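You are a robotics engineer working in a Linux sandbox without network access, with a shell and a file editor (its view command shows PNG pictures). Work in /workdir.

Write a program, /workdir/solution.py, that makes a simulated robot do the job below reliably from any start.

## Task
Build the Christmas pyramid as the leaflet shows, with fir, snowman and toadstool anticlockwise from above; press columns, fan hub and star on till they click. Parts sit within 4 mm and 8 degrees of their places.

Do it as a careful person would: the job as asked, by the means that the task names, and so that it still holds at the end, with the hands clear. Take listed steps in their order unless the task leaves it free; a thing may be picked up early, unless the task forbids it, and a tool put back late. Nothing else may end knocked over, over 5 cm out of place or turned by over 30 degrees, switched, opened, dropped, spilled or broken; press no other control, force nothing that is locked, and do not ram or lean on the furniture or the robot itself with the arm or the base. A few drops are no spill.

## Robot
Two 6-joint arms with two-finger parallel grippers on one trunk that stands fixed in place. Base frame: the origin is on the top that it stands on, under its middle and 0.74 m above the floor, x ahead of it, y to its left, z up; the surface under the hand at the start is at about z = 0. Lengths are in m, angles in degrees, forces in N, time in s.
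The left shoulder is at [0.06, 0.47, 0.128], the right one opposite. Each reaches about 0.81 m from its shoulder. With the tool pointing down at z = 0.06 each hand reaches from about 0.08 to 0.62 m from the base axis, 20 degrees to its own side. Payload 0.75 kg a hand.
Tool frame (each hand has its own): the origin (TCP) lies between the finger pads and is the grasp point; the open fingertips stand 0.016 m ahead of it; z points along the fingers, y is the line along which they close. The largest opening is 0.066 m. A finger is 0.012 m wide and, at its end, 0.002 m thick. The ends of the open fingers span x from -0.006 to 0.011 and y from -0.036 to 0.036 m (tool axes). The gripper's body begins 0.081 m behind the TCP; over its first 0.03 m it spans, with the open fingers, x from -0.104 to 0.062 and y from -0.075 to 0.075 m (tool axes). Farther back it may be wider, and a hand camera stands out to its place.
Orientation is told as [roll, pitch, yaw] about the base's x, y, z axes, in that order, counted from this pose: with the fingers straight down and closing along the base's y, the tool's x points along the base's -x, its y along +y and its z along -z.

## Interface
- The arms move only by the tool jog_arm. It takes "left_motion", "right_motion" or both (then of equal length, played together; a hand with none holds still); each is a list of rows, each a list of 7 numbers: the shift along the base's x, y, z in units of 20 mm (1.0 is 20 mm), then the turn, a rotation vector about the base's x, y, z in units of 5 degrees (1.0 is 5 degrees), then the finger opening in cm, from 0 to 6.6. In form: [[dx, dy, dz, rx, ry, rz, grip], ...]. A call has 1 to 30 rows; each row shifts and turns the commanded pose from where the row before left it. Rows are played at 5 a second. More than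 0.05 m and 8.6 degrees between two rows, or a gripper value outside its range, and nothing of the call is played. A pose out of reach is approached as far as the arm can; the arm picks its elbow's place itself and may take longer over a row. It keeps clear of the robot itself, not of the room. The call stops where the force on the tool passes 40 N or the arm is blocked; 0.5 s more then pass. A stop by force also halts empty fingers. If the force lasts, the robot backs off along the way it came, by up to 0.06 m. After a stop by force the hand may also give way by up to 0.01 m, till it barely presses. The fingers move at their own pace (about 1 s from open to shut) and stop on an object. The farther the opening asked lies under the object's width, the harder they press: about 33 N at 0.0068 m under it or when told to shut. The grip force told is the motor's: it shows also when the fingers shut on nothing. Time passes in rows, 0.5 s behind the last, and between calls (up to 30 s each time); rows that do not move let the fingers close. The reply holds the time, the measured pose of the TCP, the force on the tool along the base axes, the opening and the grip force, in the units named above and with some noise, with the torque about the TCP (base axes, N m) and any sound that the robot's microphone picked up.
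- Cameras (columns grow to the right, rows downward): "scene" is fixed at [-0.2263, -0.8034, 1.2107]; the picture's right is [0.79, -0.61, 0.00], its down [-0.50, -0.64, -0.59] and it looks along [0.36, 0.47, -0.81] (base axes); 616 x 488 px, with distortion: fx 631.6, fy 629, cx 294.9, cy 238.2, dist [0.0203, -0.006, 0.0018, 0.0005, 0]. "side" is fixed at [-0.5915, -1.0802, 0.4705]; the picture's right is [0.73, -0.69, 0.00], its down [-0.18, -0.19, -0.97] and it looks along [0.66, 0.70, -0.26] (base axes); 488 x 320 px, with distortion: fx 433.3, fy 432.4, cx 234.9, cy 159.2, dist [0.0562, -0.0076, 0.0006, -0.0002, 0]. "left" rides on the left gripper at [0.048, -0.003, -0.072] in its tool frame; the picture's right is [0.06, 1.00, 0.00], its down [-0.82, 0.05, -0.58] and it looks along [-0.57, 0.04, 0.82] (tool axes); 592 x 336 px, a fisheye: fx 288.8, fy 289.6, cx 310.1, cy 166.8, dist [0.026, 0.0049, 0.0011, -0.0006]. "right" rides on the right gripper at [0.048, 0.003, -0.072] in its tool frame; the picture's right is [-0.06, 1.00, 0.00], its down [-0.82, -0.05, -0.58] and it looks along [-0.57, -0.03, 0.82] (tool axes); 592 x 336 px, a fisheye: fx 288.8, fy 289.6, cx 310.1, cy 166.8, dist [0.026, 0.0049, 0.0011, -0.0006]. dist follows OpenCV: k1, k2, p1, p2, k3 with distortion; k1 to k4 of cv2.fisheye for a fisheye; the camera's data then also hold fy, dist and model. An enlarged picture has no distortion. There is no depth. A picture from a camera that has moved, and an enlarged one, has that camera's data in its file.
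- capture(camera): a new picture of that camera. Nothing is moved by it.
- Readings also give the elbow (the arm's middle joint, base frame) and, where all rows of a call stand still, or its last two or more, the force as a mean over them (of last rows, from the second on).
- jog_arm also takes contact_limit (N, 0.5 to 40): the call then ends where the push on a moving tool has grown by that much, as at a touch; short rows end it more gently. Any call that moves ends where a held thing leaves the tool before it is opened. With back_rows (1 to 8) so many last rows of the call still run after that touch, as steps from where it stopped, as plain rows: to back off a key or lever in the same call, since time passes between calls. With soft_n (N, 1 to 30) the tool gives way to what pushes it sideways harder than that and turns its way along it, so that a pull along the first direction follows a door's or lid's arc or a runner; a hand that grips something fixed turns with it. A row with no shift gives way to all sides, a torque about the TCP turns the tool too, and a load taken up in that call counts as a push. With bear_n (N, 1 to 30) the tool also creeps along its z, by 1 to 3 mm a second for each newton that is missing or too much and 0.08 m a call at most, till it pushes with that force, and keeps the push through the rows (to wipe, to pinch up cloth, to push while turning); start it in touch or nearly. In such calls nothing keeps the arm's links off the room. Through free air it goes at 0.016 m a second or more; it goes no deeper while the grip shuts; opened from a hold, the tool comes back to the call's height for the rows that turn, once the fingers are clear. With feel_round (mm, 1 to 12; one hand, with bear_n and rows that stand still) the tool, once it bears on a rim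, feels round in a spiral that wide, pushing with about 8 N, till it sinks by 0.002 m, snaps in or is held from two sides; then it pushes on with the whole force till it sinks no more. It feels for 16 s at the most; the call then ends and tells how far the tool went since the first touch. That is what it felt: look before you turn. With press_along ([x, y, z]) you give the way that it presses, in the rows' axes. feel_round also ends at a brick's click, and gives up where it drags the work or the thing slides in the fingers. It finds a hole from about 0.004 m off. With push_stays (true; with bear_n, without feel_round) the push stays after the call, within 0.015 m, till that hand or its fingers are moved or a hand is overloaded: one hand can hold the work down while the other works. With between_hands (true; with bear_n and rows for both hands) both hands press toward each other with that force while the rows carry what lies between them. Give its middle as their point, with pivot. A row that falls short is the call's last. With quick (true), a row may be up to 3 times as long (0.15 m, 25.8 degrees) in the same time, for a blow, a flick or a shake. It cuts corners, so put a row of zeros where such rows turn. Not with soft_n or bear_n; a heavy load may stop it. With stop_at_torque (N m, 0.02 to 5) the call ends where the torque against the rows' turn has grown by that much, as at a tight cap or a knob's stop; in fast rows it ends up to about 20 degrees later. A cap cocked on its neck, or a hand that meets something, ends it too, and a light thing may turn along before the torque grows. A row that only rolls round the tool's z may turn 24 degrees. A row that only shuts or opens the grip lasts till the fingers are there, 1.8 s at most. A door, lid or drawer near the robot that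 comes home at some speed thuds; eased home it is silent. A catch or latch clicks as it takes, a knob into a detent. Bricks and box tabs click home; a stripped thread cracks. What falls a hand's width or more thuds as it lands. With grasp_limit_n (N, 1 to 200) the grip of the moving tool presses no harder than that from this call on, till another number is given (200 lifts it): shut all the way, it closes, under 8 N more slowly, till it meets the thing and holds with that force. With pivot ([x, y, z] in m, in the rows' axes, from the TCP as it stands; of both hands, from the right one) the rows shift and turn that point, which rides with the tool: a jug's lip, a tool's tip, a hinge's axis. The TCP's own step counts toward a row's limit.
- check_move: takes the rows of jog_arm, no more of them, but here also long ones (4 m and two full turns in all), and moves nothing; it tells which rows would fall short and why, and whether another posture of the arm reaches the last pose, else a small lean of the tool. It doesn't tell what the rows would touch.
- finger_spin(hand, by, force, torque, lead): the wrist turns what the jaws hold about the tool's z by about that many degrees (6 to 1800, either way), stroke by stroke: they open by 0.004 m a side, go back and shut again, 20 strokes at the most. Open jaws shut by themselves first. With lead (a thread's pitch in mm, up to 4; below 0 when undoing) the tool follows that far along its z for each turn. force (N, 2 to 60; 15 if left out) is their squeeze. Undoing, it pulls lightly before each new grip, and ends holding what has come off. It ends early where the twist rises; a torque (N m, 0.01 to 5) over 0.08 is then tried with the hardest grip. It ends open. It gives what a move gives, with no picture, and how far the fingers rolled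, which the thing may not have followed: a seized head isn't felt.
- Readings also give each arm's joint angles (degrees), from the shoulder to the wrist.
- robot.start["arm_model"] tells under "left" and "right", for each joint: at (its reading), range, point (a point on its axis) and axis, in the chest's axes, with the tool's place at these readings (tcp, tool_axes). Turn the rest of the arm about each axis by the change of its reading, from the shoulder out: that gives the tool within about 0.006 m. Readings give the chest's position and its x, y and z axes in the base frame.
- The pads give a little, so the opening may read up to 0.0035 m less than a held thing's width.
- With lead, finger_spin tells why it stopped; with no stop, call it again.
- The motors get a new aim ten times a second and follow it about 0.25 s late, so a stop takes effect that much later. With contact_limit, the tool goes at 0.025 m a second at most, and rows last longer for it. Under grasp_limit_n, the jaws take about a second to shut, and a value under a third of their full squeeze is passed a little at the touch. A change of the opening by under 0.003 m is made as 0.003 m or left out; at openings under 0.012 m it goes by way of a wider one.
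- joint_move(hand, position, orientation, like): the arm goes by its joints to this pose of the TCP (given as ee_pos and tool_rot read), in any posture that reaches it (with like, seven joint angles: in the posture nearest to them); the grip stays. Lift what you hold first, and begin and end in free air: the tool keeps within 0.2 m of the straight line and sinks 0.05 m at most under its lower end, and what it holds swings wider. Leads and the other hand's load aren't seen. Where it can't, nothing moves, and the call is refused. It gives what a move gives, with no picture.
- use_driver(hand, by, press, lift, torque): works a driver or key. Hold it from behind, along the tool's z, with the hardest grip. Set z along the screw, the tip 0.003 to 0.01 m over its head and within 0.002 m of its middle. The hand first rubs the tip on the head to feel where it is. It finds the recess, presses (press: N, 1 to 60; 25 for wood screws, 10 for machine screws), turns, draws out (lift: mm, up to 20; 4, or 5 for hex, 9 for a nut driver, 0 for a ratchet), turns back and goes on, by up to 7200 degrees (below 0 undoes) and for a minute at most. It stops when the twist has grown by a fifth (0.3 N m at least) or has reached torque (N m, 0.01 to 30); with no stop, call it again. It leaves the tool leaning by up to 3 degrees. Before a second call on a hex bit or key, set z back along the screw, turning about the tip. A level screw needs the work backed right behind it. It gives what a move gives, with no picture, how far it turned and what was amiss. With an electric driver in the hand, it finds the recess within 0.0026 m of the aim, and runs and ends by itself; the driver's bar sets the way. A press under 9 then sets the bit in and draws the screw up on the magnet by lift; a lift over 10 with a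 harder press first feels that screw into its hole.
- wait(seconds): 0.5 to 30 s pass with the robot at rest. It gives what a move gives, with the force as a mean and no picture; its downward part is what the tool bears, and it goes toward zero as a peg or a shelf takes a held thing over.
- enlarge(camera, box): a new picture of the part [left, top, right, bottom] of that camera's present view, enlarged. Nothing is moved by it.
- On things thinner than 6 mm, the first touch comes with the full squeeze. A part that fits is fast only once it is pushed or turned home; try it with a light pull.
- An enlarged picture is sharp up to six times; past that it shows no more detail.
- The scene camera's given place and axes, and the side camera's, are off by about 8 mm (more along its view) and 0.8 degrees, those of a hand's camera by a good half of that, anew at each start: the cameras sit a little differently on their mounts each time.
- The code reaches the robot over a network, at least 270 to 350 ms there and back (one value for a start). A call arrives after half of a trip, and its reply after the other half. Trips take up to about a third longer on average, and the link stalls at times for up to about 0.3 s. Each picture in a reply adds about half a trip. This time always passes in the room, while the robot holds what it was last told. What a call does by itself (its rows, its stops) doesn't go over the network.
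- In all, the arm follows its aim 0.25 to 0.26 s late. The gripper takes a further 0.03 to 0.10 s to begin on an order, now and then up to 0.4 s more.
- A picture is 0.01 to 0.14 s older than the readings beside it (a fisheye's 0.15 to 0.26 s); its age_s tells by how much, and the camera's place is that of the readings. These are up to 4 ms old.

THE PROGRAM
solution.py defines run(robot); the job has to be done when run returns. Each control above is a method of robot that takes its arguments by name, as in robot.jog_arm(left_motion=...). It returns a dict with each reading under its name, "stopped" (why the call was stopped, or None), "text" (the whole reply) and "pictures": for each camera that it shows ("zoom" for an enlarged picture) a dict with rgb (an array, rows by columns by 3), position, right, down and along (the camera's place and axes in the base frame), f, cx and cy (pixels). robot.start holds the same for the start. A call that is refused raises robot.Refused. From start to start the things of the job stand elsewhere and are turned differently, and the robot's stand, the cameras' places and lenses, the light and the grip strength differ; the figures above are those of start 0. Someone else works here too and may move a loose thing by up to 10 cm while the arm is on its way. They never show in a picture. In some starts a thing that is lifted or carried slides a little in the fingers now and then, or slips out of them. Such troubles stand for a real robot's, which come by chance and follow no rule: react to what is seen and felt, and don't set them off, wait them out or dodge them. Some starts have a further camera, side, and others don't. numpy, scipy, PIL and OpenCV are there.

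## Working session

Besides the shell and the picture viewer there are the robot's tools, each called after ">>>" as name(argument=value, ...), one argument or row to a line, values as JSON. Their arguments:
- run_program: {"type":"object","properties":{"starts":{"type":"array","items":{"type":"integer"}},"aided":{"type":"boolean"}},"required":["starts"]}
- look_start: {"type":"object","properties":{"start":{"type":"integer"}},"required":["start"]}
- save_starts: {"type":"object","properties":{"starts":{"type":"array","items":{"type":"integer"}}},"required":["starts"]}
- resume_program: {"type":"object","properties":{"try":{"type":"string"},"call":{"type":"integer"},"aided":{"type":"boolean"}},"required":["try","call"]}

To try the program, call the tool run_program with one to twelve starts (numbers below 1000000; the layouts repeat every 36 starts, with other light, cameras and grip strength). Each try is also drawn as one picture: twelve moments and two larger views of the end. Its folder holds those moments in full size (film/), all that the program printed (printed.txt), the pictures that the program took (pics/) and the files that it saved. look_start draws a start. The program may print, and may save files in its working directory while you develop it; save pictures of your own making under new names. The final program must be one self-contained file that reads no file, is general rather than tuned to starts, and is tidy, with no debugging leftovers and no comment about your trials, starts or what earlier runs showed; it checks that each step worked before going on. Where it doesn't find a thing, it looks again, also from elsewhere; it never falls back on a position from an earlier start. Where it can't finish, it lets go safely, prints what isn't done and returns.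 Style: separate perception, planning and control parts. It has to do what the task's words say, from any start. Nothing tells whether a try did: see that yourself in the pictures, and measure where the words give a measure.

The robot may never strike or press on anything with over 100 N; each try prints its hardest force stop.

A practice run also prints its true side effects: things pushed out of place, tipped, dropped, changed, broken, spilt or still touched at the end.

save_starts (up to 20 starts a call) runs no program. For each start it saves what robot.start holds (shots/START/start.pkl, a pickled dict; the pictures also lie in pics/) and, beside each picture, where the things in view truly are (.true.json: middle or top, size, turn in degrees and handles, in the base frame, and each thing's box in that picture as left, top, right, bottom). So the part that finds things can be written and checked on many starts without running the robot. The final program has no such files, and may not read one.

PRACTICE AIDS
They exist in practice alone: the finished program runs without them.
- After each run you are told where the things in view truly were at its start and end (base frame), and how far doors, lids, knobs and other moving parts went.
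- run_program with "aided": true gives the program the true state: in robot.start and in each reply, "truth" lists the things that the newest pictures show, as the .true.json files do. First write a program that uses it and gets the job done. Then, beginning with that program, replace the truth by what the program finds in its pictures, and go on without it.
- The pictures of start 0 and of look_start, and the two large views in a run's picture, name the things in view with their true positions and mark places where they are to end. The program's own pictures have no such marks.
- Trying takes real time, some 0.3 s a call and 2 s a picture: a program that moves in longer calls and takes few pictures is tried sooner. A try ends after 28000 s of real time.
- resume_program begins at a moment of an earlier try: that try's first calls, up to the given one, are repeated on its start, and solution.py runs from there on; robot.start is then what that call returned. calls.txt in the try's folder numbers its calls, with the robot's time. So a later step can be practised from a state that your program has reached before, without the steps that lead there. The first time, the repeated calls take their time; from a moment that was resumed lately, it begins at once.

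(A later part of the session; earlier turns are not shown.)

>>> resume_program(
  try="023_start0",
  call=312,
)

```text
start 0: the program ran to its end; ended at 1141 s after 131 calls; force stops 0; side effects: none; picture: runs/024_start0/film.png
truly, at the start (base frame, m): round pyramid base middle [0.318, -0.042, 0.023], turned -90.0 degrees; spindle turntable middle [0.136, -0.144, 0.068], turned -100.0 degrees; little fir middle [0.082, -0.054, 0.028], turned 179.0 degrees; little snowman middle [0.164, -0.294, 0.026], turned -10.0 degrees; little toadstool middle [0.2, -0.526, 0.021], turned 90.0 degrees; thin taper middle [0.377, -0.455, 0.04], turned -94.0 degrees; thin taper middle [0.432, -0.459, 0.04], turned -94.0 degrees; thin taper middle [0.487, -0.462, 0.04], turned -94.0 degrees; three-armed yoke middle [0.374, -0.258, 0.006], turned -94.0 degrees; fan vane middle [0.237, 0.387, 0.008], turned -71.0 degrees; fan vane middle [0.427, 0.34, 0.03], turned 0.0 degrees; fan vane middle [0.123, 0.239, 0.008], turned 178.0 degrees; fan vane middle [0.429, 0.236, 0.008], turned 69.0 degrees; fan vane middle [0.267, 0.268, 0.008], turned 153.0 degrees; fan vane middle [0.464, 0.425, 0.008], turned 10.0 degrees; turned column middle [0.38, -0.399, 0.078], turned -94.0 degrees
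truly, at the end (base frame, m): round pyramid base middle [0.317, -0.042, 0.023], turned -90.0 degrees; spindle turntable middle [0.317, -0.043, 0.096], turned 89.0 degrees; little fir middle [0.3, -0.072, 0.064], turned 60.0 degrees; little snowman middle [0.351, -0.043, 0.062], turned -122.0 degrees; little toadstool middle [0.301, -0.013, 0.057], turned -110.0 degrees; thin taper middle [0.233, -0.042, 0.058], turned -72.0 degrees; thin taper middle [0.359, -0.115, 0.058], turned 2.0 degrees; thin taper middle [0.359, 0.03, 0.058], turned 119.0 degrees; three-armed yoke middle [0.335, -0.042, 0.135], turned -90.0 degrees; fan vane middle [0.291, 0.013, 0.169], turned 115.0 degrees; fan vane middle [0.353, 0.008, 0.169], turned 55.0 degrees; fan vane middle [0.344, -0.099, 0.169], turned -65.0 degrees; fan vane middle [0.429, 0.236, 0.008], turned 69.0 degrees; fan vane middle [0.267, 0.268, 0.008], turned 153.0 degrees; fan vane middle [0.464, 0.425, 0.008], turned 10.0 degrees; turned column middle [0.386, -0.043, 0.083], turned -44.0 degrees
6 -4.2] F[1.8, -4.8, 24.5] ['heard: snap']
  964 spin turntable 0.39 -> 0.39 at 0
  964 confirm turntable q0.89 n222 [-2.3 -5.2  0.4  0.   0.   2.1] [15]
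  964 inspect q0.66 n318 [-0.   1.  -1.  -0.3 -0.1  0. ] [16]
  964 checkpoint 377
  964 == vane l tilt20v pt[10.0, 0.0, 8.0] c0.5 e66  at [225.7 425.5  15.8]
  972 see vane q0.76 n274 [-1.1  2.5  0.5  0.6  0.4  0.1] [17]
  976 see vane q0.71 n734 [-0.9  0.7 -0.1  0.5  1.9 -0.2] [18]
  976 pad miss [-0.5  1.1  2. ]
  991 see vane q0.75 n417 [-1.2  0.9 -0.1  0.8  3.4 -1.3] [19]
  991 spin hub 0.37 -> 0.37 at 0
  991 confirm hub q0.71 n247 [-0.2  0.7  0.2  0.   0.1 -0.1] [20]
 1009 sink to 11.5: at 14.0 off [ 1.  -0.7] F[3.7, -5.7, 2.6] 
 1011 sink to 5.5: at 6.4 off [0.2 0.5] F[-0.7, 2.2, -1.6] 
 1014 sink to -1.0: at -1.1 off [0.2 1.1] F[-3.9, 6.1, -2.9] 
 1024 spin hub 0.36 -> 0.36 at 0
 1024 confirm hub q0.66 n310 [0.  0.7 0.5 0.1 0.  0.1] [21]
 1024 inspect q0.92 n251 [ 0.1  0.2  0.9 -1.4 -1.2  0.1] [22]
 1024 checkpoint 399
 1024 == vane l tilt40v pt[15.0, 0.0, 7.0] c1.4 e72  at [168.1 238.1  15.9]
 1031 see vane q0.74 n250 [-2.4  0.8  0.2  0.7 -0.2 -0.1] [23]
 1035 see vane q0.71 n558 [-0.1  0.  -0.2  0.1 -0.1 -0.1] [24]
 1035 pad miss [ 0.6 -0.9  0.6]
 1048 see vane q0.66 n212 [-0.4  1.1 -0.7 -0.2 -0.4  0.1] [25]
 1048 spin hub 0.32 -> 0.32 at 0
 1048 confirm hub q0.76 n342 [-0.1 -2.1  0.   0.2  0.2 -0.1] [26]
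 1064 sink to 11.5: at 15.0 off [ 0.9 -0.5] F[0.8, -0.2, 0.7] 
 1066  bear: at 12.3 F[-2.5, 4.0, -0.1] 
 1068 sink to 5.5: at 5.6 off [0.6 0.3] F[-0.7, 1.9, 0.0] 
 1071 sink to -1.0: at 0.0 off [ 0.6 -0.1] F[0.7, -1.7, -0.3] 
 1081 confirm hub q0.72 n481 [-0.5  1.1  0.4  0.1 -0.1 -0.1] [27]
 1081 inspect q0.74 n229 [-0.2 -0.2  0.8  1.2  1.  -0.3] [28]
 1081 checkpoint 421
 1081 == vane l tilt40v pt[10.0, 0.0, 8.0] c3.5 e57  at [388.3 339.   29.9]
 1088 see vane q0.92 n273 [-3.3  1.5  0.9  0.2  0.6 -0.4] [29]
 1093 see vane q0.93 n638 [-0.1 -0.2  0.5  0.1  0.8  0.2] [30]
 1093 pad miss [-1.4 -0.3  1.1]
 1103 see vane q0.62 n356 [ 0.3  0.1 -1.3  0.3 -1.2 -0.1] [31]
 1103 confirm hub q0.87 n47 [-1.1  1.1 -0.2 -0.   0.  -1.8] [32]
 1125 sink to 11.5: at 14.0 off [-0.   0.9] F[-5.8, 6.9, -4.0] 
 1127 sink to 5.5: at 6.8 off [-0.7 -1.1] F[5.3, -5.8, 3.6] 
 1130 sink to -1.0: at -1.5 off [ 0.7 -0.1] F[0.9, -1.3, -0.7] 
 1140 confirm hub q0.71 n209 [ 1.2 -0.4 -0.5  0.   0.   0.4] [33]
 1140 inspect q0.91 n254 [ 0.2  0.5  1.3 -1.8  0.6  0.5] [34]
 1140 checkpoint 443
stopped: enough
calls 131 real 726
```

```bash
cd /workdir; ls; wc -l src/*.py dev/*.py; cat solution.py
```

```text
dev
pics
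runs
shots
solution.py
src
start0
tools
    13 src/00_head.py
    90 src/10_maths.py
    97 src/20_mesh.py
   197 src/30_shapes.py
    62 src/35_paints.py
   254 src/40_vision.py
   177 src/45_detect.py
    98 src/50_chain.py
   209 src/55_space.py
    89 src/58_calibration.py
   169 src/60_grips.py
   169 src/70_arm.py
   177 src/75_bench.py
   195 src/80_handling.py
   173 src/90_job.py
    90 dev/base0.py
    21 dev/c1.py
    31 dev/c2.py
     9 dev/c3.py
    21 dev/c4.py
    21 dev/c5.py
    22 dev/d1.py
     8 dev/d2.py
    15 dev/d3.py
     6 dev/d4.py
     4 dev/ed.py
    36 dev/eng.py
    58 dev/ex.py
    29 dev/f_base.py
    22 dev/f_base2.py
    42 dev/f_finger.py
    29 dev/f_finger2.py
    30 dev/f_lathes.py
    52 dev/f_rest.py
    13 dev/f_vane.py
    39 dev/g1.py
     4 dev/g2.py
     4 dev/g3.py
    11 dev/gmm.py
   100 dev/harness.py
     6 dev/k1.py
    15 dev/k2.py
    22 dev/k3.py
     6 dev/k4.py
    14 dev/k5.py
     9 dev/p1.py
    32 dev/s0.py
    17 dev/s1.py
    32 dev/shapefit.py
    10 dev/t1.py
    18 dev/t2.py
     5 dev/t3.py
     6 dev/v.py
  3078 total
import sys; sys.path.insert(0,'/workdir/dev')
from harness import *
def run(robot): devrun(robot,1500,'023_start0/cp312.pkl',stop=5,level=1)
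```

```bash
cd /workdir; cat src/00_head.py src/10_maths.py src/20_mesh.py src/30_shapes.py
```

```text
"""Builds the Christmas pyramid with two arms, in the order of the leaflet."""

import copy
from collections import namedtuple
from functools import cached_property

import cv2
import numpy as np
from scipy.spatial import ConvexHull
from scipy.spatial.distance import cdist
from scipy.spatial.transform import Rotation


# ----------------------------------------------------------------------------
# Geometry
# ----------------------------------------------------------------------------

MM = 0.001
DEG = np.pi / 180
EX, EY, EZ = np.eye(3)
TOOL_DOWN = np.diag([-1.0, 1.0, -1.0])


def unit(v):
    v = np.asarray(v, float)
    return v / (np.linalg.norm(v, axis=-1, keepdims=True) + 1e-12)


def norm(v):
    return float(np.linalg.norm(v))


def wrap(angle, period=2 * np.pi):
    return (angle + period / 2) % period - period / 2


def skew(v):
    return np.array([[0, -v[2], v[1]], [v[2], 0, -v[0]], [-v[1], v[0], 0.0]])


def rot(vector):
    """Rotation matrix of a rotation vector."""
    return cv2.Rodrigues(np.asarray(vector, float))[0]


def rotvec(matrix):
    return Rotation.from_matrix(matrix).as_rotvec()


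def turn_between(a, b):
    """The shortest rotation that takes direction a to direction b."""
    a, b = unit(a), unit(b)
    axis = np.cross(a, b)
    if norm(axis) < 1e-9:
        axis = np.cross(a, EX if abs(a[0]) < 0.9 else EY)
    return rot(unit(axis) * np.arccos(np.clip(a @ b, -1, 1)))


def angle_between(a, b):
    return float(np.arccos(np.clip(unit(a) @ unit(b), -1, 1)))


def frame(rotation=None, origin=(0, 0, 0)):
    pose = np.eye(4)
    if rotation is not None:
        pose[:3, :3] = rotation
    pose[:3, 3] = origin
    return pose


def upright(origin, yaw=0.0):
    return frame(rot(EZ * yaw), origin)


def heading(pose):
    return float(np.arctan2(pose[1, 0], pose[0, 0]))


def inverse(pose):
    return frame(pose[:3, :3].T, -pose[:3, :3].T @ pose[:3, 3])


def apply(pose, points):
    return np.asarray(points, float) @ pose[:3, :3].T + pose[:3, 3]


def shifted(pose, shift):
    return frame(pose[:3, :3], pose[:3, 3] + shift)


def nudged(pose, twist):
    """The pose shifted by twist[:3] and turned about its origin by twist[3:]."""
    return frame(rot(twist[3:]) @ pose[:3, :3], pose[:3, 3] + twist[:3])


def twist_between(start, end):
    return np.r_[end[:3, 3] - start[:3, 3], rotvec(end[:3, :3] @ start[:3, :3].T)]


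def polar(radius, angle, z=0.0):
    return np.array([radius * np.cos(angle), radius * np.sin(angle), z])


# ----------------------------------------------------------------------------
# Perception: solid models
# ----------------------------------------------------------------------------

TABLE, WOOD, PALE, BROWN, GOLD, STEEL, WHITE, RED, GREEN, BLACK, HOLLOW = range(11)


class Mesh:
    """A closed skin lofted over rings (mm); a ring of one point is an apex."""

    def __init__(self, rings, paints, closed=False):
        rings = [np.atleast_2d(np.asarray(ring, float)) for ring in rings]
        count = max(len(ring) for ring in rings)
        first = np.cumsum([0] + [len(ring) for ring in rings])
        index = [first[i] + np.arange(count) % len(ring) for i, ring in enumerate(rings)]
        if closed:
            index.append(index[0])
        faces, paint = [], []
        for low, high, colour in zip(index, index[1:], np.broadcast_to(paints, len(index) - 1)):
            for face in (np.c_[low, np.roll(low, -1), np.roll(high, -1)],
                         np.c_[low, np.roll(high, -1), high]):
                if len(set(face[0])) == 3:
                    faces.append(face)
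                    paint.append(np.full(count, colour))
        self.verts = np.vstack(rings) * MM
        self.faces = np.vstack(faces)
        self.paint = np.concatenate(paint)
        a, b, c = self.verts[self.faces.T]
        if np.sum(np.cross(a, b) * c) < 0:
            self.faces = self.faces[:, ::-1]
            a, c = c, a
        self.normals = unit(np.cross(b - a, c - a))
        self.centre = (self.verts.min(0) + self.verts.max(0)) / 2
        self.radius = np.linalg.norm(self.verts - self.centre, axis=1).max()
        halves = np.sort(np.stack([self.faces, np.roll(self.faces, -1, 1)], 2).reshape(-1, 2), 1)
        order = np.lexsort(halves.T)
        self.edges = halves[order[::2]]
        self.sides = (order // 3).reshape(-1, 2)
        left, right = self.sides.T
        bent = np.sum(self.normals[left] * self.normals[right], 1) < np.cos(33 * DEG)
        self.marked = bent | (self.paint[left] != self.paint[right])

    def moved(self, pose):
        mesh = copy.copy(self)
        mesh.verts, mesh.centre = apply(pose, self.verts), apply(pose, self.centre)
        mesh.normals = self.normals @ pose[:3, :3].T
        return mesh

    def facing(self, eye):
        return np.sum(self.normals * (eye - self.verts[self.faces[:, 0]]), 1) > 0

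    def visible_edges(self, eye):
        """Vertex pairs of the outline and of the creases that face the eye."""
        left, right = self.facing(eye)[self.sides.T]
        return self.edges[(left != right) | (left & self.marked)]

    def cast(self, eye, rays):
        """Indices of the rays that hit, with the distance and the face of each hit."""
        towards = self.centre - eye
        near = np.flatnonzero(towards @ towards - np.maximum(rays @ towards, 0) ** 2 < self.radius ** 2)
        front = np.flatnonzero(self.facing(eye)) if len(near) else []
        if len(front) == 0:
            return near[:0], np.zeros(0), near[:0]
        a, b, c = self.verts[self.faces[front].T] - eye
        beams = rays[near].astype(np.float32)
        inside = np.ones((len(near), len(front)), bool)
        for p, q in ((a, b), (b, c), (c, a)):
            inside &= beams @ unit(np.cross(p, q)).astype(np.float32).T <= 0
        ray, face = np.nonzero(inside)
        normal = self.normals[front[face]]
        depth = np.sum(normal * a[face], 1) / np.minimum(np.sum(normal * rays[near[ray]], 1), -1e-9)
        order = np.lexsort((depth, ray))
        nearest = order[np.diff(ray[order], prepend=-1) != 0]
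        return near[ray[nearest]], depth[nearest], front[face[nearest]]


def lathe(profile, paints, at=(0, 0, 0), sides=24, closed=False):
    """A turned piece from its (radius, height) profile."""
    angles = np.arange(sides) * 2 * np.pi / sides
    circle = np.c_[np.cos(angles), np.sin(angles), np.zeros(sides)]
    return Mesh([(circle * r if r else 0) + EZ * z + at for r, z in profile], paints, closed)


def loft(rings, paint, place=np.eye(4)):
    """A piece with flat ends over convex rings."""
    rings = [apply(place, ring) for ring in rings]
    return Mesh([rings[0].mean(0)] + rings + [rings[-1].mean(0)], paint)


def oblong(x0, x1, y0, y1, z):
    return np.array([[x0, y0, z], [x1, y0, z], [x1, y1, z], [x0, y1, z]], float)


def block(x0, x1, y0, y1, z0, z1, paint, place=np.eye(4)):
    return loft([oblong(x0, x1, y0, y1, z0), oblong(x0, x1, y0, y1, z1)], paint, place)



def surface_points(meshes, spacing):
    """Points on the skin of a body, about that far apart."""
    found = []
    for mesh in meshes:
        corners = mesh.verts[mesh.faces]
        longest = np.linalg.norm(corners - np.roll(corners, 1, 1), axis=2).max(1)
        steps = np.ceil(longest / spacing).astype(int)
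        for count in np.unique(steps):
            shares = [(i, j, count - i - j) for i in range(count + 1) for j in range(count + 1 - i)]
            found.append((np.array(shares) / count @ corners[steps == count]).reshape(-1, 3))
    points = np.vstack(found)
    points = points[np.argsort(-np.linalg.norm(points - points.mean(0), axis=1))]
    cells = np.floor(points / spacing + 0.5).astype(int) @ [1, 1000, 1000000]
    return points[np.unique(cells, return_index=True)[1]]


class Kind:
    """A sort of thing: its shape, its symmetry about z (0 for round) and its telling paint."""

    def __init__(self, name, meshes, folds, paint, usual_down=-EZ):
        self.name, self.meshes, self.folds, self.paint = name, meshes, folds, paint
        self.verts = np.vstack([mesh.verts for mesh in meshes])
        low, high = self.verts.min(0), self.verts.max(0)
        self.box = np.vstack([oblong(low[0], high[0], low[1], high[1], z) for z in (low[2], high[2])])
        self.middle = (low + high) / 2
        self.radius = np.linalg.norm(self.verts - self.middle, axis=1).max()
        self.usual_down = unit(usual_down)

    @cached_property
    def fine(self):
        return surface_points(self.meshes, max(2 * MM, self.radius / 30))

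    @cached_property
    def coarse(self):
        return surface_points(self.meshes, max(8 * MM, self.radius / 14))

    @cached_property
    def rests(self):
        """The poses in which it lies still on the plane z = 0, the usual one first."""
        corners = np.vstack([mesh.verts[mesh.faces] for mesh in self.meshes])
        centre = np.average(corners.sum(1) / 4, 0, np.linalg.det(corners))
        hull = ConvexHull(self.verts - centre)
        downs = []
        for plane in hull.equations[np.argsort(hull.equations[:, :3] @ -self.usual_down)]:
            down = plane[:3]
            tipped = unit(down + [turn_between(EZ, down) @ polar(0.14, k * 30 * DEG) for k in range(12)])
            apart = [min(angle_between(rot(EZ * turn) @ down, other) for turn in self.turns) for other in downs]
            if (hull.points @ tipped.T).max(0).min() > -plane[3] - 0.05 * MM and min(apart, default=9) > 25 * DEG:
                downs.append(down)
        return [frame(turn_between(down, -EZ), EZ * (self.verts @ down).max()) for down in downs]

    @property
    def turns(self):
        """The turns about its z that leave it as it was."""
        return np.linspace(0, 2 * np.pi, self.folds or 24, endpoint=False)


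def thirds(radius, z=0.0, first=0.0):
    return [polar(radius, first + k * 120 * DEG, z) for k in range(3)]


def peg(radius, bottom, top, paint, at=(0, 0, 0)):
    return lathe([(0, bottom), (radius, bottom), (radius, top - 1), (radius - 0.9, top), (0, top)], paint, at, 14)


def ring(inner, outer, height, paint, at=(0, 0, 0)):
    return lathe([(inner, 0), (outer, 0), (outer, height), (inner, height)], paint, at, closed=True)


def base_meshes():
    top = 24.3
    cup = [(0, top), (16.9, top), (16.9, 27.2), (10.1, 27.2), (10.1, 40), (7.04, 40), (7.04, 24.5), (0, 24.5)]
    return ([lathe([(0, 0), (100, 0), (105, 7), (105, 14.7), (100.26, top), (0, top)], BROWN, sides=60),
             lathe([(0, top), (12.9, top), (12.9, 28.1), (0, 28.1)], GOLD), peg(2.5, 28.1, 45, STEEL)]
            + [peg(3.9, top, 36.8, WOOD, at) for at in thirds(68.5)]
            + [lathe(cup, [GOLD] * 5 + [HOLLOW] * 2, at) for at in thirds(83.41, first=60 * DEG)])


def turntable_meshes():
    spindle = [(0, 7.2), (8.87, 7.2), (8.87, 23.3), (6.47, 28.6), (6.47, 92.9), (3.87, 97.3),
               (3, 97.3), (3, 133.5), (1.7, 135), (0, 135)]
    return ([lathe([(0, 0), (51.66, 0), (51.66, 6.5), (51.17, 7.2), (0, 7.2)], [RED] * 3 + [WHITE], sides=48),
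             lathe(spindle, [WOOD] * 6 + [STEEL] * 3, sides=18)]
            + [peg(2.9, 7.2, 17.3, WOOD, at) for at in thirds(34)])


def yoke_meshes():
    return ([ring(3.83, 14.27, 10.7, GREEN)] + [ring(4.45, 11.58, 10.7, GREEN, at) for at in thirds(68.6)]
            + [block(10, 60.6, -6.6, 6.6, 0.3, 10.3, GREEN, upright((0, 0, 0), k * 120 * DEG)) for k in range(3)])


def hub_meshes():
    sockets = [upright((0, 0, 0), k * 60 * DEG) for k in range(6)]
    return ([lathe([(0, 0), (28.65, 0), (28.65, 19.86), (27.71, 21), (0, 21)], RED, sides=36), peg(3.5, 21, 30.8, WOOD)]
            + [block(12.91, 25.68, -5.2, 5.2, 20, 21.02, HOLLOW, socket) for socket in sockets])


def vane_meshes():
    half = [(25.9, 9.95), (71, 22.05), (76.7, 21.2), (81, 18.2), (87.7, 7.7)]
    blade = half + [(89.3, 0)] + [(x, -y) for x, y in half[::-1]]
    return [block(-5, 31.5, -4.9, 4.9, 0, 12, WOOD), block(-5, 5, -4, 4, -16, 0, WOOD),
            loft([[(x, y, z) for x, y in blade] for z in (-1.25, 1.25)], WOOD, frame(rot(EX * 30 * DEG), (0, 0, 6)))]


def star_meshes():
    collar = [(0, 12), (3.73, 12), (3.73, 1), (4.73, 0), (8.95, 0), (8.95, 13.15), (5.1, 17.7), (3.5, 29), (0, 29)]
    angles, radii = np.arange(10) * 36 * DEG, np.tile([18.88, 8.78], 5)
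    rims = [np.c_[radii * np.sin(angles), np.full(10, y), 33.73 + radii * np.cos(angles)] for y in (-2.28, 2.28)]
    return [lathe(collar, [HOLLOW] * 2 + [GOLD] * 6), Mesh([(0, -5, 33.73)] + rims + [(0, 5, 33.73)], GOLD)]


def rack_meshes():
    return [block(-79, 79, -54, 54, 0, 18.5, PALE)]


def tray_meshes():
    return [block(-32, 32, -99.5, 99.5, 0, 30, PALE)] + [
        block(x - 5.7, x + 5.7, y - 4.6, y + 4.6, 29.8, 30.02, HOLLOW) for x in (-19.5, 19.5) for y in (-69.7, 0, 69.7)]


def leaflet_meshes():
    outline = [(0, 0), (142, 266), (146, 264), (200, 0)]
    return [loft([[(x, y, z) for x, z in outline] for y in (-210, 210)], WHITE)]


BASE = Kind("base", base_meshes(), 3, BROWN)
TURNTABLE = Kind("turntable", turntable_meshes(), 3, WHITE)
FIR = Kind("fir", [lathe([(0, 0), (8.83, 0), (8.83, 12.85), (13.87, 12.85), (6.27, 26.76), (10.88, 26.76),
                          (4.38, 39.65), (7.88, 39.65), (1, 54.5), (0, 54.5)], [HOLLOW] * 2 + [GREEN] * 7)], 0, GREEN)
SNOWMAN = Kind("snowman", [lathe([(0, 0), (10.2, 0), (13.44, 11.06), (11.63, 19.5), (8.92, 24.84), (8.9, 26.77),
                                  (9.36, 31.66), (7.2, 39.25), (10.86, 39.25), (10.86, 40.7), (6.9, 40.7),
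                                  (6.9, 51.64), (0, 51.64)], [WHITE] * 4 + [RED] + [WHITE] * 2 + [BLACK] * 5)], 0, WHITE)
TOADSTOOL = Kind("toadstool", [lathe([(0, 0), (9, 0), (9, 24.8), (13.91, 24.8), (14, 28.4), (10.52, 36.8), (3.3, 41),
                                      (0, 41)], [WHITE] * 2 + [RED] * 5)], 0, RED)
COLUMN = Kind("column", [lathe([(0, 0), (10.87, 0), (10.87, 15.9), (6.9, 20.25), (9.23, 24.86), (6.9, 29.76),
                                (9.04, 47.6), (6.94, 78), (9.19, 82.76), (6.94, 87.73), (9.9, 91.87), (9.9, 104.8),
                                (3.9, 104.8), (3.9, 115.9), (2.2, 118), (0, 118)],
                               [WOOD] * 3 + [RED] * 2 + [WOOD] * 2 + [RED] * 2 + [WOOD] * 6, sides=20)], 0, WOOD)
TAPER = Kind("taper", [lathe([(0, 0), (6.87, 0), (6.87, 59.5), (1.95, 67.4), (0, 67.4)], RED, sides=20)], 0, RED)
YOKE = Kind("yoke", yoke_meshes(), 3, GREEN)
HUB = Kind("hub", hub_meshes(), 6, RED)
VANE = Kind("vane", vane_meshes(), 1, WOOD, usual_down=(0.2, 0.6, -0.77))
STAR = Kind("star", star_meshes(), 2, GOLD, usual_down=(0, -1, 0.15))
RACK = Kind("rack", rack_meshes(), 2, PALE)
TRAY = Kind("tray", tray_meshes(), 2, PALE)
LEAFLET = Kind("leaflet", leaflet_meshes(), 1, WHITE)

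SLOTS = {COLUMN: [upright(np.array([x, y, 18.5]) * MM) for x in (-55, 0, 55) for y in (-28, 28)],
         TAPER: [upright(np.array([x, y, 6.0]) * MM) for x in (-55, 0, 55) for y in (-28, 28)],
         VANE: [upright(np.array([side * 19.5, y, 30.5]) * MM, (1 - side) * 90 * DEG)
                for y in (-69.7, 0, 69.7) for side in (-1, 1)]}

HOLDERS = {COLUMN: RACK, TAPER: RACK, VANE: TRAY}
KIT = {RACK: 1, TRAY: 1, TURNTABLE: 1, YOKE: 1, HUB: 1, COLUMN: 3, TAPER: 3, VANE: 6, STAR: 1, TOADSTOOL: 1, FIR: 1,
       SNOWMAN: 1}

WIDEST = 0.066

# The gripper as six-sided pieces in the tool's frame; a finger's y counts from its inner tip.
FINGER_RINGS = [oblong(-1.2, 9, 0, 1.9, 16.3), oblong(-17, 18.6, 4, 20.5, -30), oblong(-28, 28, 5, 26, -50),
                oblong(-24, 24, 5, 26, -75)]
FINGER = [np.vstack(pair) * MM for pair in zip(FINGER_RINGS, FINGER_RINGS[1:])]
PALM = [np.vstack([oblong(x0, x1, -y, y, z0), oblong(x0, x1, -y, y, z1)]) * MM for x0, x1, y, z0, z1 in
        [(-23, 23, 78, -104, -71), (37, 67, 14, -97, -67), (-108, 40, 28, -144, -90), (-38, 38, 38, -230, -100)]]
FINGER_MESHES = {side: [loft([ring * [1, side, 1] for ring in FINGER_RINGS], BLACK)] for side in (1, -1)}


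def finger_bodies(tool, gap):
    """Both fingers as bodies that can hide things from a camera."""
    return [(meshes, tool @ frame(None, EY * side * gap / 2)) for side, meshes in FINGER_MESHES.items()]


class Thing:
    """A thing at the pose where it was last seen, and the parts that have been fitted to it."""

    def __init__(self, kind, pose, quality=1.0):
        self.kind, self.pose, self.quality, self.fitted = kind, pose, quality, []

    def move_to(self, pose):
        for part in self.fitted:
            part.move_to(pose @ inverse(self.pose) @ part.pose)
        self.pose = pose

    @property
    def family(self):
        return [self] + [member for part in self.fitted for member in part.family]

    @property
    def body(self):
        return self.kind.meshes, self.pose

    @property
    def middle(self):
        return apply(self.pose, self.kind.middle)
```

```bash
cd /workdir; cat src/35_paints.py src/40_vision.py
```

```text
# ----------------------------------------------------------------------------
# Perception: paints
# ----------------------------------------------------------------------------

# A tone is log red/green, log blue/green and log brightness, less the camera's tint.
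# Each paint has a few typical tones (shaded, lit, glaring): share, mean and spread.
PAINT_TONES = {
    TABLE: [(0.2, -0.05, 0.05, 4.7, 0.03, 0.03, 0.25), (0.72, -0.05, 0.05, 5.1, 0.022, 0.024, 0.18),
            (0.08, -0.025, 0.02, 5.37, 0.02, 0.02, 0.1)],
    WOOD: [(0.1, 0.3, -0.39, 4.3, 0.06, 0.06, 0.25), (0.25, 0.22, -0.31, 4.75, 0.045, 0.045, 0.23),
           (0.35, 0.14, -0.26, 5.2, 0.03, 0.035, 0.16), (0.3, 0.09, -0.2, 5.37, 0.035, 0.045, 0.11)],
    PALE: [(0.2, 0.15, -0.21, 4.5, 0.05, 0.055, 0.25), (0.35, 0.12, -0.2, 5.05, 0.03, 0.03, 0.2),
           (0.45, 0.08, -0.16, 5.33, 0.03, 0.035, 0.12)],
    BROWN: [(0.25, 0.34, -0.27, 4.35, 0.04, 0.04, 0.25), (0.55, 0.32, -0.25, 4.77, 0.03, 0.035, 0.15),
            (0.2, 0.26, -0.19, 4.9, 0.04, 0.04, 0.13)],
    GOLD: [(0.25, 0.38, -0.72, 4.35, 0.08, 0.11, 0.25), (0.5, 0.21, -0.6, 4.96, 0.055, 0.08, 0.21),
           (0.25, 0.05, -0.28, 5.38, 0.05, 0.16, 0.14)],
    STEEL: [(0.6, 0.0, 0.0, 4.7, 0.04, 0.04, 0.35), (0.4, 0.05, -0.08, 5.1, 0.06, 0.08, 0.25)],
    WHITE: [(0.2, 0.09, -0.1, 4.8, 0.04, 0.04, 0.3), (0.3, 0.05, -0.06, 5.1, 0.035, 0.035, 0.25),
            (0.5, 0.01, -0.025, 5.5, 0.028, 0.03, 0.11)],
    RED: [(0.25, 0.66, 0.01, 4.1, 0.14, 0.05, 0.25), (0.5, 0.9, -0.06, 4.45, 0.14, 0.05, 0.25),
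          (0.25, 0.42, -0.03, 5.05, 0.17, 0.035, 0.23)],
    GREEN: [(0.75, -0.33, -0.3, 4.3, 0.07, 0.07, 0.33), (0.25, -0.13, -0.14, 4.85, 0.06, 0.06, 0.4)],
    BLACK: [(0.7, 0.04, -0.03, 3.8, 0.035, 0.04, 0.28), (0.3, 0.03, -0.02, 4.8, 0.03, 0.03, 0.35)],
    HOLLOW: [(0.4, 0.47, -0.5, 3.85, 0.07, 0.09, 0.2), (0.4, 0.27, -0.2, 3.95, 0.08, 0.09, 0.27),
             (0.2, 0.45, -0.03, 3.7, 0.15, 0.06, 0.25)]}
TONE_LOW, TONE_STEP, TONE_COUNT = np.array([-0.9, -1.3, 2.7]), np.array([0.025, 0.025, 0.1]), np.array([100, 68, 32])


def tones(rgb):
    logs = np.log(cv2.GaussianBlur(rgb.astype(np.float32), (0, 0), 0.8) + 14)
    return np.dstack([logs[..., 0] - logs[..., 1], logs[..., 2] - logs[..., 1], logs.mean(2)])


def shade_numbers(tone):
    """The number of the cell that each tone falls in."""
    cells = np.clip((tone - np.float32(TONE_LOW)) / np.float32(TONE_STEP), 0, np.float32(TONE_COUNT - 1)).astype(np.int32)
    return (cells[..., 0] * int(TONE_COUNT[1]) + cells[..., 1]) * int(TONE_COUNT[2]) + cells[..., 2]


def likeness_table():
    """How well each cell of tones suits each paint, relative to the paint that suits it best."""
    cells = (np.indices(TONE_COUNT).reshape(3, -1).T + 0.5) * TONE_STEP + TONE_LOW
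    density = np.zeros((len(PAINT_TONES), len(cells)), np.float32)
    for paint, typical in PAINT_TONES.items():
        for share, *values in typical:
            distance = np.sum(((cells - values[:3]) / values[3:]) ** 2, 1)
            density[paint] += share / np.prod(values[3:]) / (1 + distance / 6) ** 4.5
    return np.sqrt(density / density.max(0))


LIKENESS = likeness_table()


def table_tint(pictures):
    """A camera's tint: how the table's tone in these pictures differs from its usual one."""
    tone = np.vstack([tones(rgb[::3, ::3]).reshape(-1, 3) for rgb in pictures])
    tone = tone[tone[:, 2] > 4.3]
    blueness = tone[:, 1] - tone[:, 0]
    return np.median(tone[blueness > np.percentile(blueness, 55)], 0) - (-0.05, 0.05, 5.1)


# ----------------------------------------------------------------------------
# Perception: pictures, and the fit of a model's edges to them
# ----------------------------------------------------------------------------

class Lens:
    """Projection of a pinhole, a radially distorted or a fisheye camera."""

    def __init__(self, picture):
        self.focal = np.array([picture["f"], picture.get("fy", picture["f"])], float)
        self.centre = np.array([picture["cx"], picture["cy"]], float)
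        self.model = picture.get("model")
        self.dist = picture.get("dist")
        self.size = np.array(picture["rgb"].shape[1::-1])

    def _stretch(self, radius):
        k, square = self.dist, radius * radius
        if self.model == "fisheye":
            return 1 + square * (k[0] + square * (k[1] + square * (k[2] + square * k[3])))
        return 1 + square * (k[0] + square * k[1]) if self.model else np.ones_like(radius)

    def project(self, points):
        points = np.atleast_2d(points)
        aside = np.hypot(points[:, 0], points[:, 1]) + 1e-12
        if self.model == "fisheye":
            radius = np.minimum(np.arctan2(aside, points[:, 2]), 1.8)
        else:
            radius = np.minimum(aside / np.maximum(points[:, 2], 1e-6), 2.5)
        return points[:, :2] * (radius * self._stretch(radius) / aside)[:, None] * self.focal + self.centre

    def rays(self, pixels):
        flat = (np.atleast_2d(pixels) - self.centre) / self.focal
        seen = np.hypot(flat[:, 0], flat[:, 1]) + 1e-12
        radius = seen
        for _ in range(6 if self.model else 0):
            radius = seen / self._stretch(radius)
        angle = radius if self.model == "fisheye" else np.arctan(radius)
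        return np.c_[flat * (np.sin(angle) / seen)[:, None], np.cos(angle)]

    def shows(self, pixels, margin=0):
        return np.all((pixels >= margin) & (pixels <= self.size - 1 - margin), axis=-1)


def told_pose(picture):
    """The camera pose that comes with a picture."""
    u, _, v = np.linalg.svd(np.c_[picture["right"], picture["down"], picture["along"]])
    return frame(u @ v, picture["position"])


def sample(image, pixels):
    pixels = pixels.astype(np.float32)
    return cv2.remap(image, pixels[..., 0], pixels[..., 1], cv2.INTER_LINEAR, borderMode=cv2.BORDER_REPLICATE)


class View:
    """A picture with the pose of its camera and the bodies that ride with that camera."""

    def __init__(self, picture, pose, tint=(0, 0, 0)):
        self.rgb, self.lens, self.pose, self.riders = picture["rgb"], Lens(picture), pose, []
        self.set_tint(tint)

    def set_tint(self, tint):
        tone = tones(self.rgb) - np.asarray(tint, np.float32)
        self.tone = (tone * 1000).astype(np.int16)
        self.shade = shade_numbers(tone)

    def likeness(self, paint):
        return LIKENESS[paint][self.shade]

    @property
    def eye(self):
        return self.pose[:3, 3]

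    def project(self, points):
        return self.lens.project(apply(inverse(self.pose), np.atleast_2d(points)))

    def rays(self, pixels):
        return self.lens.rays(pixels) @ self.pose[:3, :3].T

    def on_level(self, pixels, height):
        rays = self.rays(pixels)
        return self.eye + rays * ((height - self.eye[2]) / np.minimum(rays[:, 2:], -0.02))

    def scale(self, point):
        """Pixels per metre at a point."""
        return self.lens.focal[0] / norm(point - self.eye)

    def covered(self, bodies):
        """A mask of where these bodies, and those that ride with the camera, lie in the picture."""
        mask = np.zeros(self.shade.shape, np.uint8)
        for meshes, pose in list(bodies) + self.riders:
            for mesh in meshes:
                pixels = np.clip(self.project(apply(pose, mesh.verts)), -3000, 3000)
                cv2.fillConvexPoly(mask, cv2.convexHull(pixels.astype(np.int32)), 1)
        return mask

    def cast(self, pixels, bodies):
        """Distance, paint, normal and body number of what each pixel would show."""
        rays = self.rays(pixels)
        depth = np.full(len(rays), 9.0)
        paint = np.full(len(rays), TABLE)
        normal = np.zeros((len(rays), 3))
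        owner = np.full(len(rays), -1)
        for number, (meshes, pose) in enumerate(bodies):
            eye, beams = apply(inverse(pose), self.eye), rays @ pose[:3, :3]
            for mesh in meshes:
                hit, distance, face = mesh.cast(eye, beams)
                nearer = distance < depth[hit]
                hit, face = hit[nearer], face[nearer]
                depth[hit], paint[hit], owner[hit] = distance[nearer], mesh.paint[face], number
                normal[hit] = mesh.normals[face] @ pose[:3, :3].T
        return depth, paint, normal, owner


class Outline:
    """Points along the edges that a body would show in a view, with the paints on both sides."""

    def __init__(self, view, meshes, pose, scenery=(), most=450):
        eye = apply(inverse(pose), view.eye)
        ends = np.vstack([mesh.verts[mesh.visible_edges(eye)] for mesh in meshes])
        tips = view.project(apply(pose, ends.reshape(-1, 3))).reshape(-1, 2, 2)
        span = np.clip(tips, -30, view.lens.size + 30)
        length = np.linalg.norm(tips[:, 1] - tips[:, 0], axis=1)
        length *= np.all(np.abs(span[:, 1] - span[:, 0]) + (span[:, 0] == tips[:, 0]) > 0, 1)
        total = np.cumsum(np.minimum(length, 900))
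        spacing = max(2.5, total[-1] / most / 1.5)
        marks = np.arange(spacing / 2, total[-1], spacing)
        edge = np.searchsorted(total, marks)
        share = ((total[edge] - marks) / np.minimum(length[edge], 900))[:, None]
        points = ends[edge, 0] * share + ends[edge, 1] * (1 - share)
        world = apply(pose, points)
        pixels = view.project(world)
        along = unit(view.project(apply(pose, points + 1e-4 * unit(ends[edge, 1] - ends[edge, 0]))) - pixels)
        across = np.c_[-along[:, 1], along[:, 0]]
        bodies = [(meshes, pose)] + list(scenery) + view.riders
        probes = np.vstack([pixels, pixels - 1.6 * across, pixels + 1.6 * across])
        depth, paint, normal, owner = (np.stack(np.split(x, 3)) for x in view.cast(probes, bodies))
        keep = view.lens.shows(pixels, 3) & (depth[0] > np.linalg.norm(world - view.eye, axis=1) - 0.6 * MM)
        keep &= (owner[1] == 0) | (owner[2] == 0)
        self.step = np.abs(depth[1] - depth[2]) > 3 * MM + 8 / view.scale(pose[:3, 3])
        keep &= (paint[1] != paint[2]) | self.step | (np.sum(normal[1] * normal[2], 1) < 0.8)
        self.view, self.step, self.source = view, self.step[keep], (edge[keep], share[keep])
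        self.points, self.pixels, self.across = points[keep], pixels[keep], across[keep]
        self.paint, self.own = paint[1:, keep], owner[1:, keep] == 0
        self.plain = self.paint[0] != self.paint[1]

    def __len__(self):
        return len(self.points)

    def _suits(self, pixels, side):
        """Likeness of the pixels (one row a point) to the paint expected on that side."""
        x, y = np.moveaxis(np.clip(np.rint(pixels), 0, self.view.lens.size - 1).astype(int), -1, 0)
        value = LIKENESS[self.paint[side][:, None], self.view.shade[y, x]]
        floor = np.where(self.own[side], 0.04, 0.2)[:, None]
        return floor + (1 - floor) * value

    def find_edges(self, reach):
        """Offsets and merits of the likeliest picture edges on the normal of each point."""
        offsets = np.arange(-reach - 2, reach + 3.0)
        line = self.pixels[:, None] + self.across[:, None] * offsets[:, None]
        along = np.c_[self.across[:, 1], -self.across[:, 0]][:, None]
        tone = sum(sample(self.view.tone, line + k * along) for k in (-1.3, 0, 1.3)) / 3000
        weights = np.where(self.plain[:, None], [1.0, 1.0, 0.6], [0.3, 0.3, 1.0])[:, None]
        slope = np.linalg.norm((tone[:, 2:] - tone[:, :-2]) * weights, axis=2)
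        before, here, after = slope[:, :-2], slope[:, 1:-1], slope[:, 2:]
        peak = (here >= before) & (here > after)
        place = offsets[2:-2] + 0.5 * (after - before) / np.maximum(2 * here - before - after, 1e-6) * peak
        spots = self.pixels[:, None] + self.across[:, None] * place[..., None]
        merit = peak * here ** 2 / (here ** 2 + 0.07 ** 2) * self.view.lens.shows(spots, 2)
        merit *= self._suits(spots - 2.5 * self.across[:, None], 0) * self._suits(spots + 2.5 * self.across[:, None], 1)
        best = np.argsort(-merit, 1)[:, :8]
        return np.take_along_axis(place, best, 1), np.take_along_axis(merit, best, 1)

    def best_shift(self, reach):
        """The shift in the picture that suits the paints best, and its score."""
        step = max(1.0, reach / 16)
        grid = np.arange(-reach, reach + 0.1, step)
        shifts = np.stack(np.meshgrid(grid, grid), -1).reshape(-1, 2)
        score = np.zeros(len(shifts))
        spots = self.pixels[:, None] + shifts
        for depth in (0.8 * step + 1, 2 * step + 2):
            offset = depth * self.across[:, None]
            score += (self._suits(spots - offset, 0) * self._suits(spots + offset, 1))[self.plain].sum(0)
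        score *= (1 - 0.1 * np.sum(shifts ** 2, 1) / reach ** 2) / (2 * max(self.plain.sum(), 1))
        return shifts[score.argmax()], score.max()

    def misfit(self, pose):
        """Offset of each point along its normal at another pose, and its rate with a twist."""
        world = apply(pose, self.points)
        pixels = self.view.project(world)
        rate = np.stack([np.sum((self.view.project(world + 1e-5 * axis) - pixels) * self.across, 1)
                         for axis in np.eye(3)], 1) / 1e-5
        return np.sum((pixels - self.pixels) * self.across, 1), np.c_[rate, np.cross(world - pose[:3, 3], rate)]


def spread(shift, tilt, spin=None, rise=None):
    """Information matrix of a pose that is known within these limits (m, degrees)."""
    sigma = [shift, shift, shift if rise is None else rise, tilt * DEG, tilt * DEG,
             (tilt if spin is None else spin) * DEG]
    return np.diag(1 / np.square(sigma))


def spread_about(pose, pivot, shifts, turns):
    """The same for limits that hold along and about the axes of another frame."""
    axes = pivot[:3, :3].T
    rates = np.block([[axes, -axes @ skew(pivot[:3, 3] - pose[:3, 3])], [np.zeros((3, 3)), axes]])
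    return rates.T @ np.diag(np.r_[shifts, np.multiply(turns, DEG)] ** -2.0) @ rates


Fit = namedtuple("Fit", "pose information quality count")
NO_FIT = Fit(None, np.zeros((6, 6)), 0.0, 0)


def fit_body(views, meshes, guess, prior, scenery=(), reach=3 * MM, start=None, most=450):
    """Refine the pose of a body till its edges lie on those of the pictures."""
    pose = guess if start is None else start
    for sharpen in (1, 0.35, 0):
        tracks = []
        for view in views:
            outline = Outline(view, meshes, pose, scenery, most)
            if len(outline) >= 8:
                scale = view.scale(apply(pose, outline.points.mean(0)))
                width = float(np.clip(sharpen * reach * scale, 3, 60))
                tracks.append((outline, width, 0.7 + 0.07 * MM * scale, *outline.find_edges(int(width) + 2)))
        if not tracks:
            return NO_FIT
        for narrow in (0.6, 0.5, 0.4, 0.3, 0.25, 0.2, 0.2):
            information, pull, hits = np.zeros((6, 6)), np.zeros(6), []
            for outline, width, blur, places, merits in tracks:
                offset, rate = outline.misfit(pose)
                sigma = max(narrow * width, blur)
                errors = places - offset[:, None]
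                votes = merits * np.exp(-0.5 * (errors / sigma) ** 2)
                weight = 1 / (votes.sum(1) + 0.12) / (4 * sigma ** 2)
                information += rate.T @ (rate * (weight * votes.sum(1))[:, None])
                pull += rate.T @ (weight * (votes * errors).sum(1))
                hit = (merits * np.exp(-0.5 * (errors / (1.5 * blur)) ** 2)).max(1)
                hits.append(np.c_[np.minimum(hit / 0.4, 1), np.where(outline.plain, 1, 0.25)])
            pose = nudged(pose, np.linalg.solve(information + prior, pull - prior @ twist_between(guess, pose)))
    hits = np.vstack(hits)
    return Fit(pose, information, float(np.average(hits[:, 0], weights=hits[:, 1])), len(hits))


def slide_to_match(view, meshes, pose, reach, scenery=(), level=False):
    """Shift a pose across the line of sight (or on its level) to where the paints suit best."""
    outline = Outline(view, meshes, pose, scenery, most=160)
    if outline.plain.sum() < 8:
        return pose, 0.0
    middle = apply(pose, outline.points.mean(0))
    shift, score = outline.best_shift(max(3.0, reach * view.scale(middle)))
    pixel = view.project(middle) + shift
    moved = view.on_level(pixel, middle[2]) if level else view.eye + view.rays(pixel) * norm(middle - view.eye)
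    return shifted(pose, moved[0] - middle), score
```

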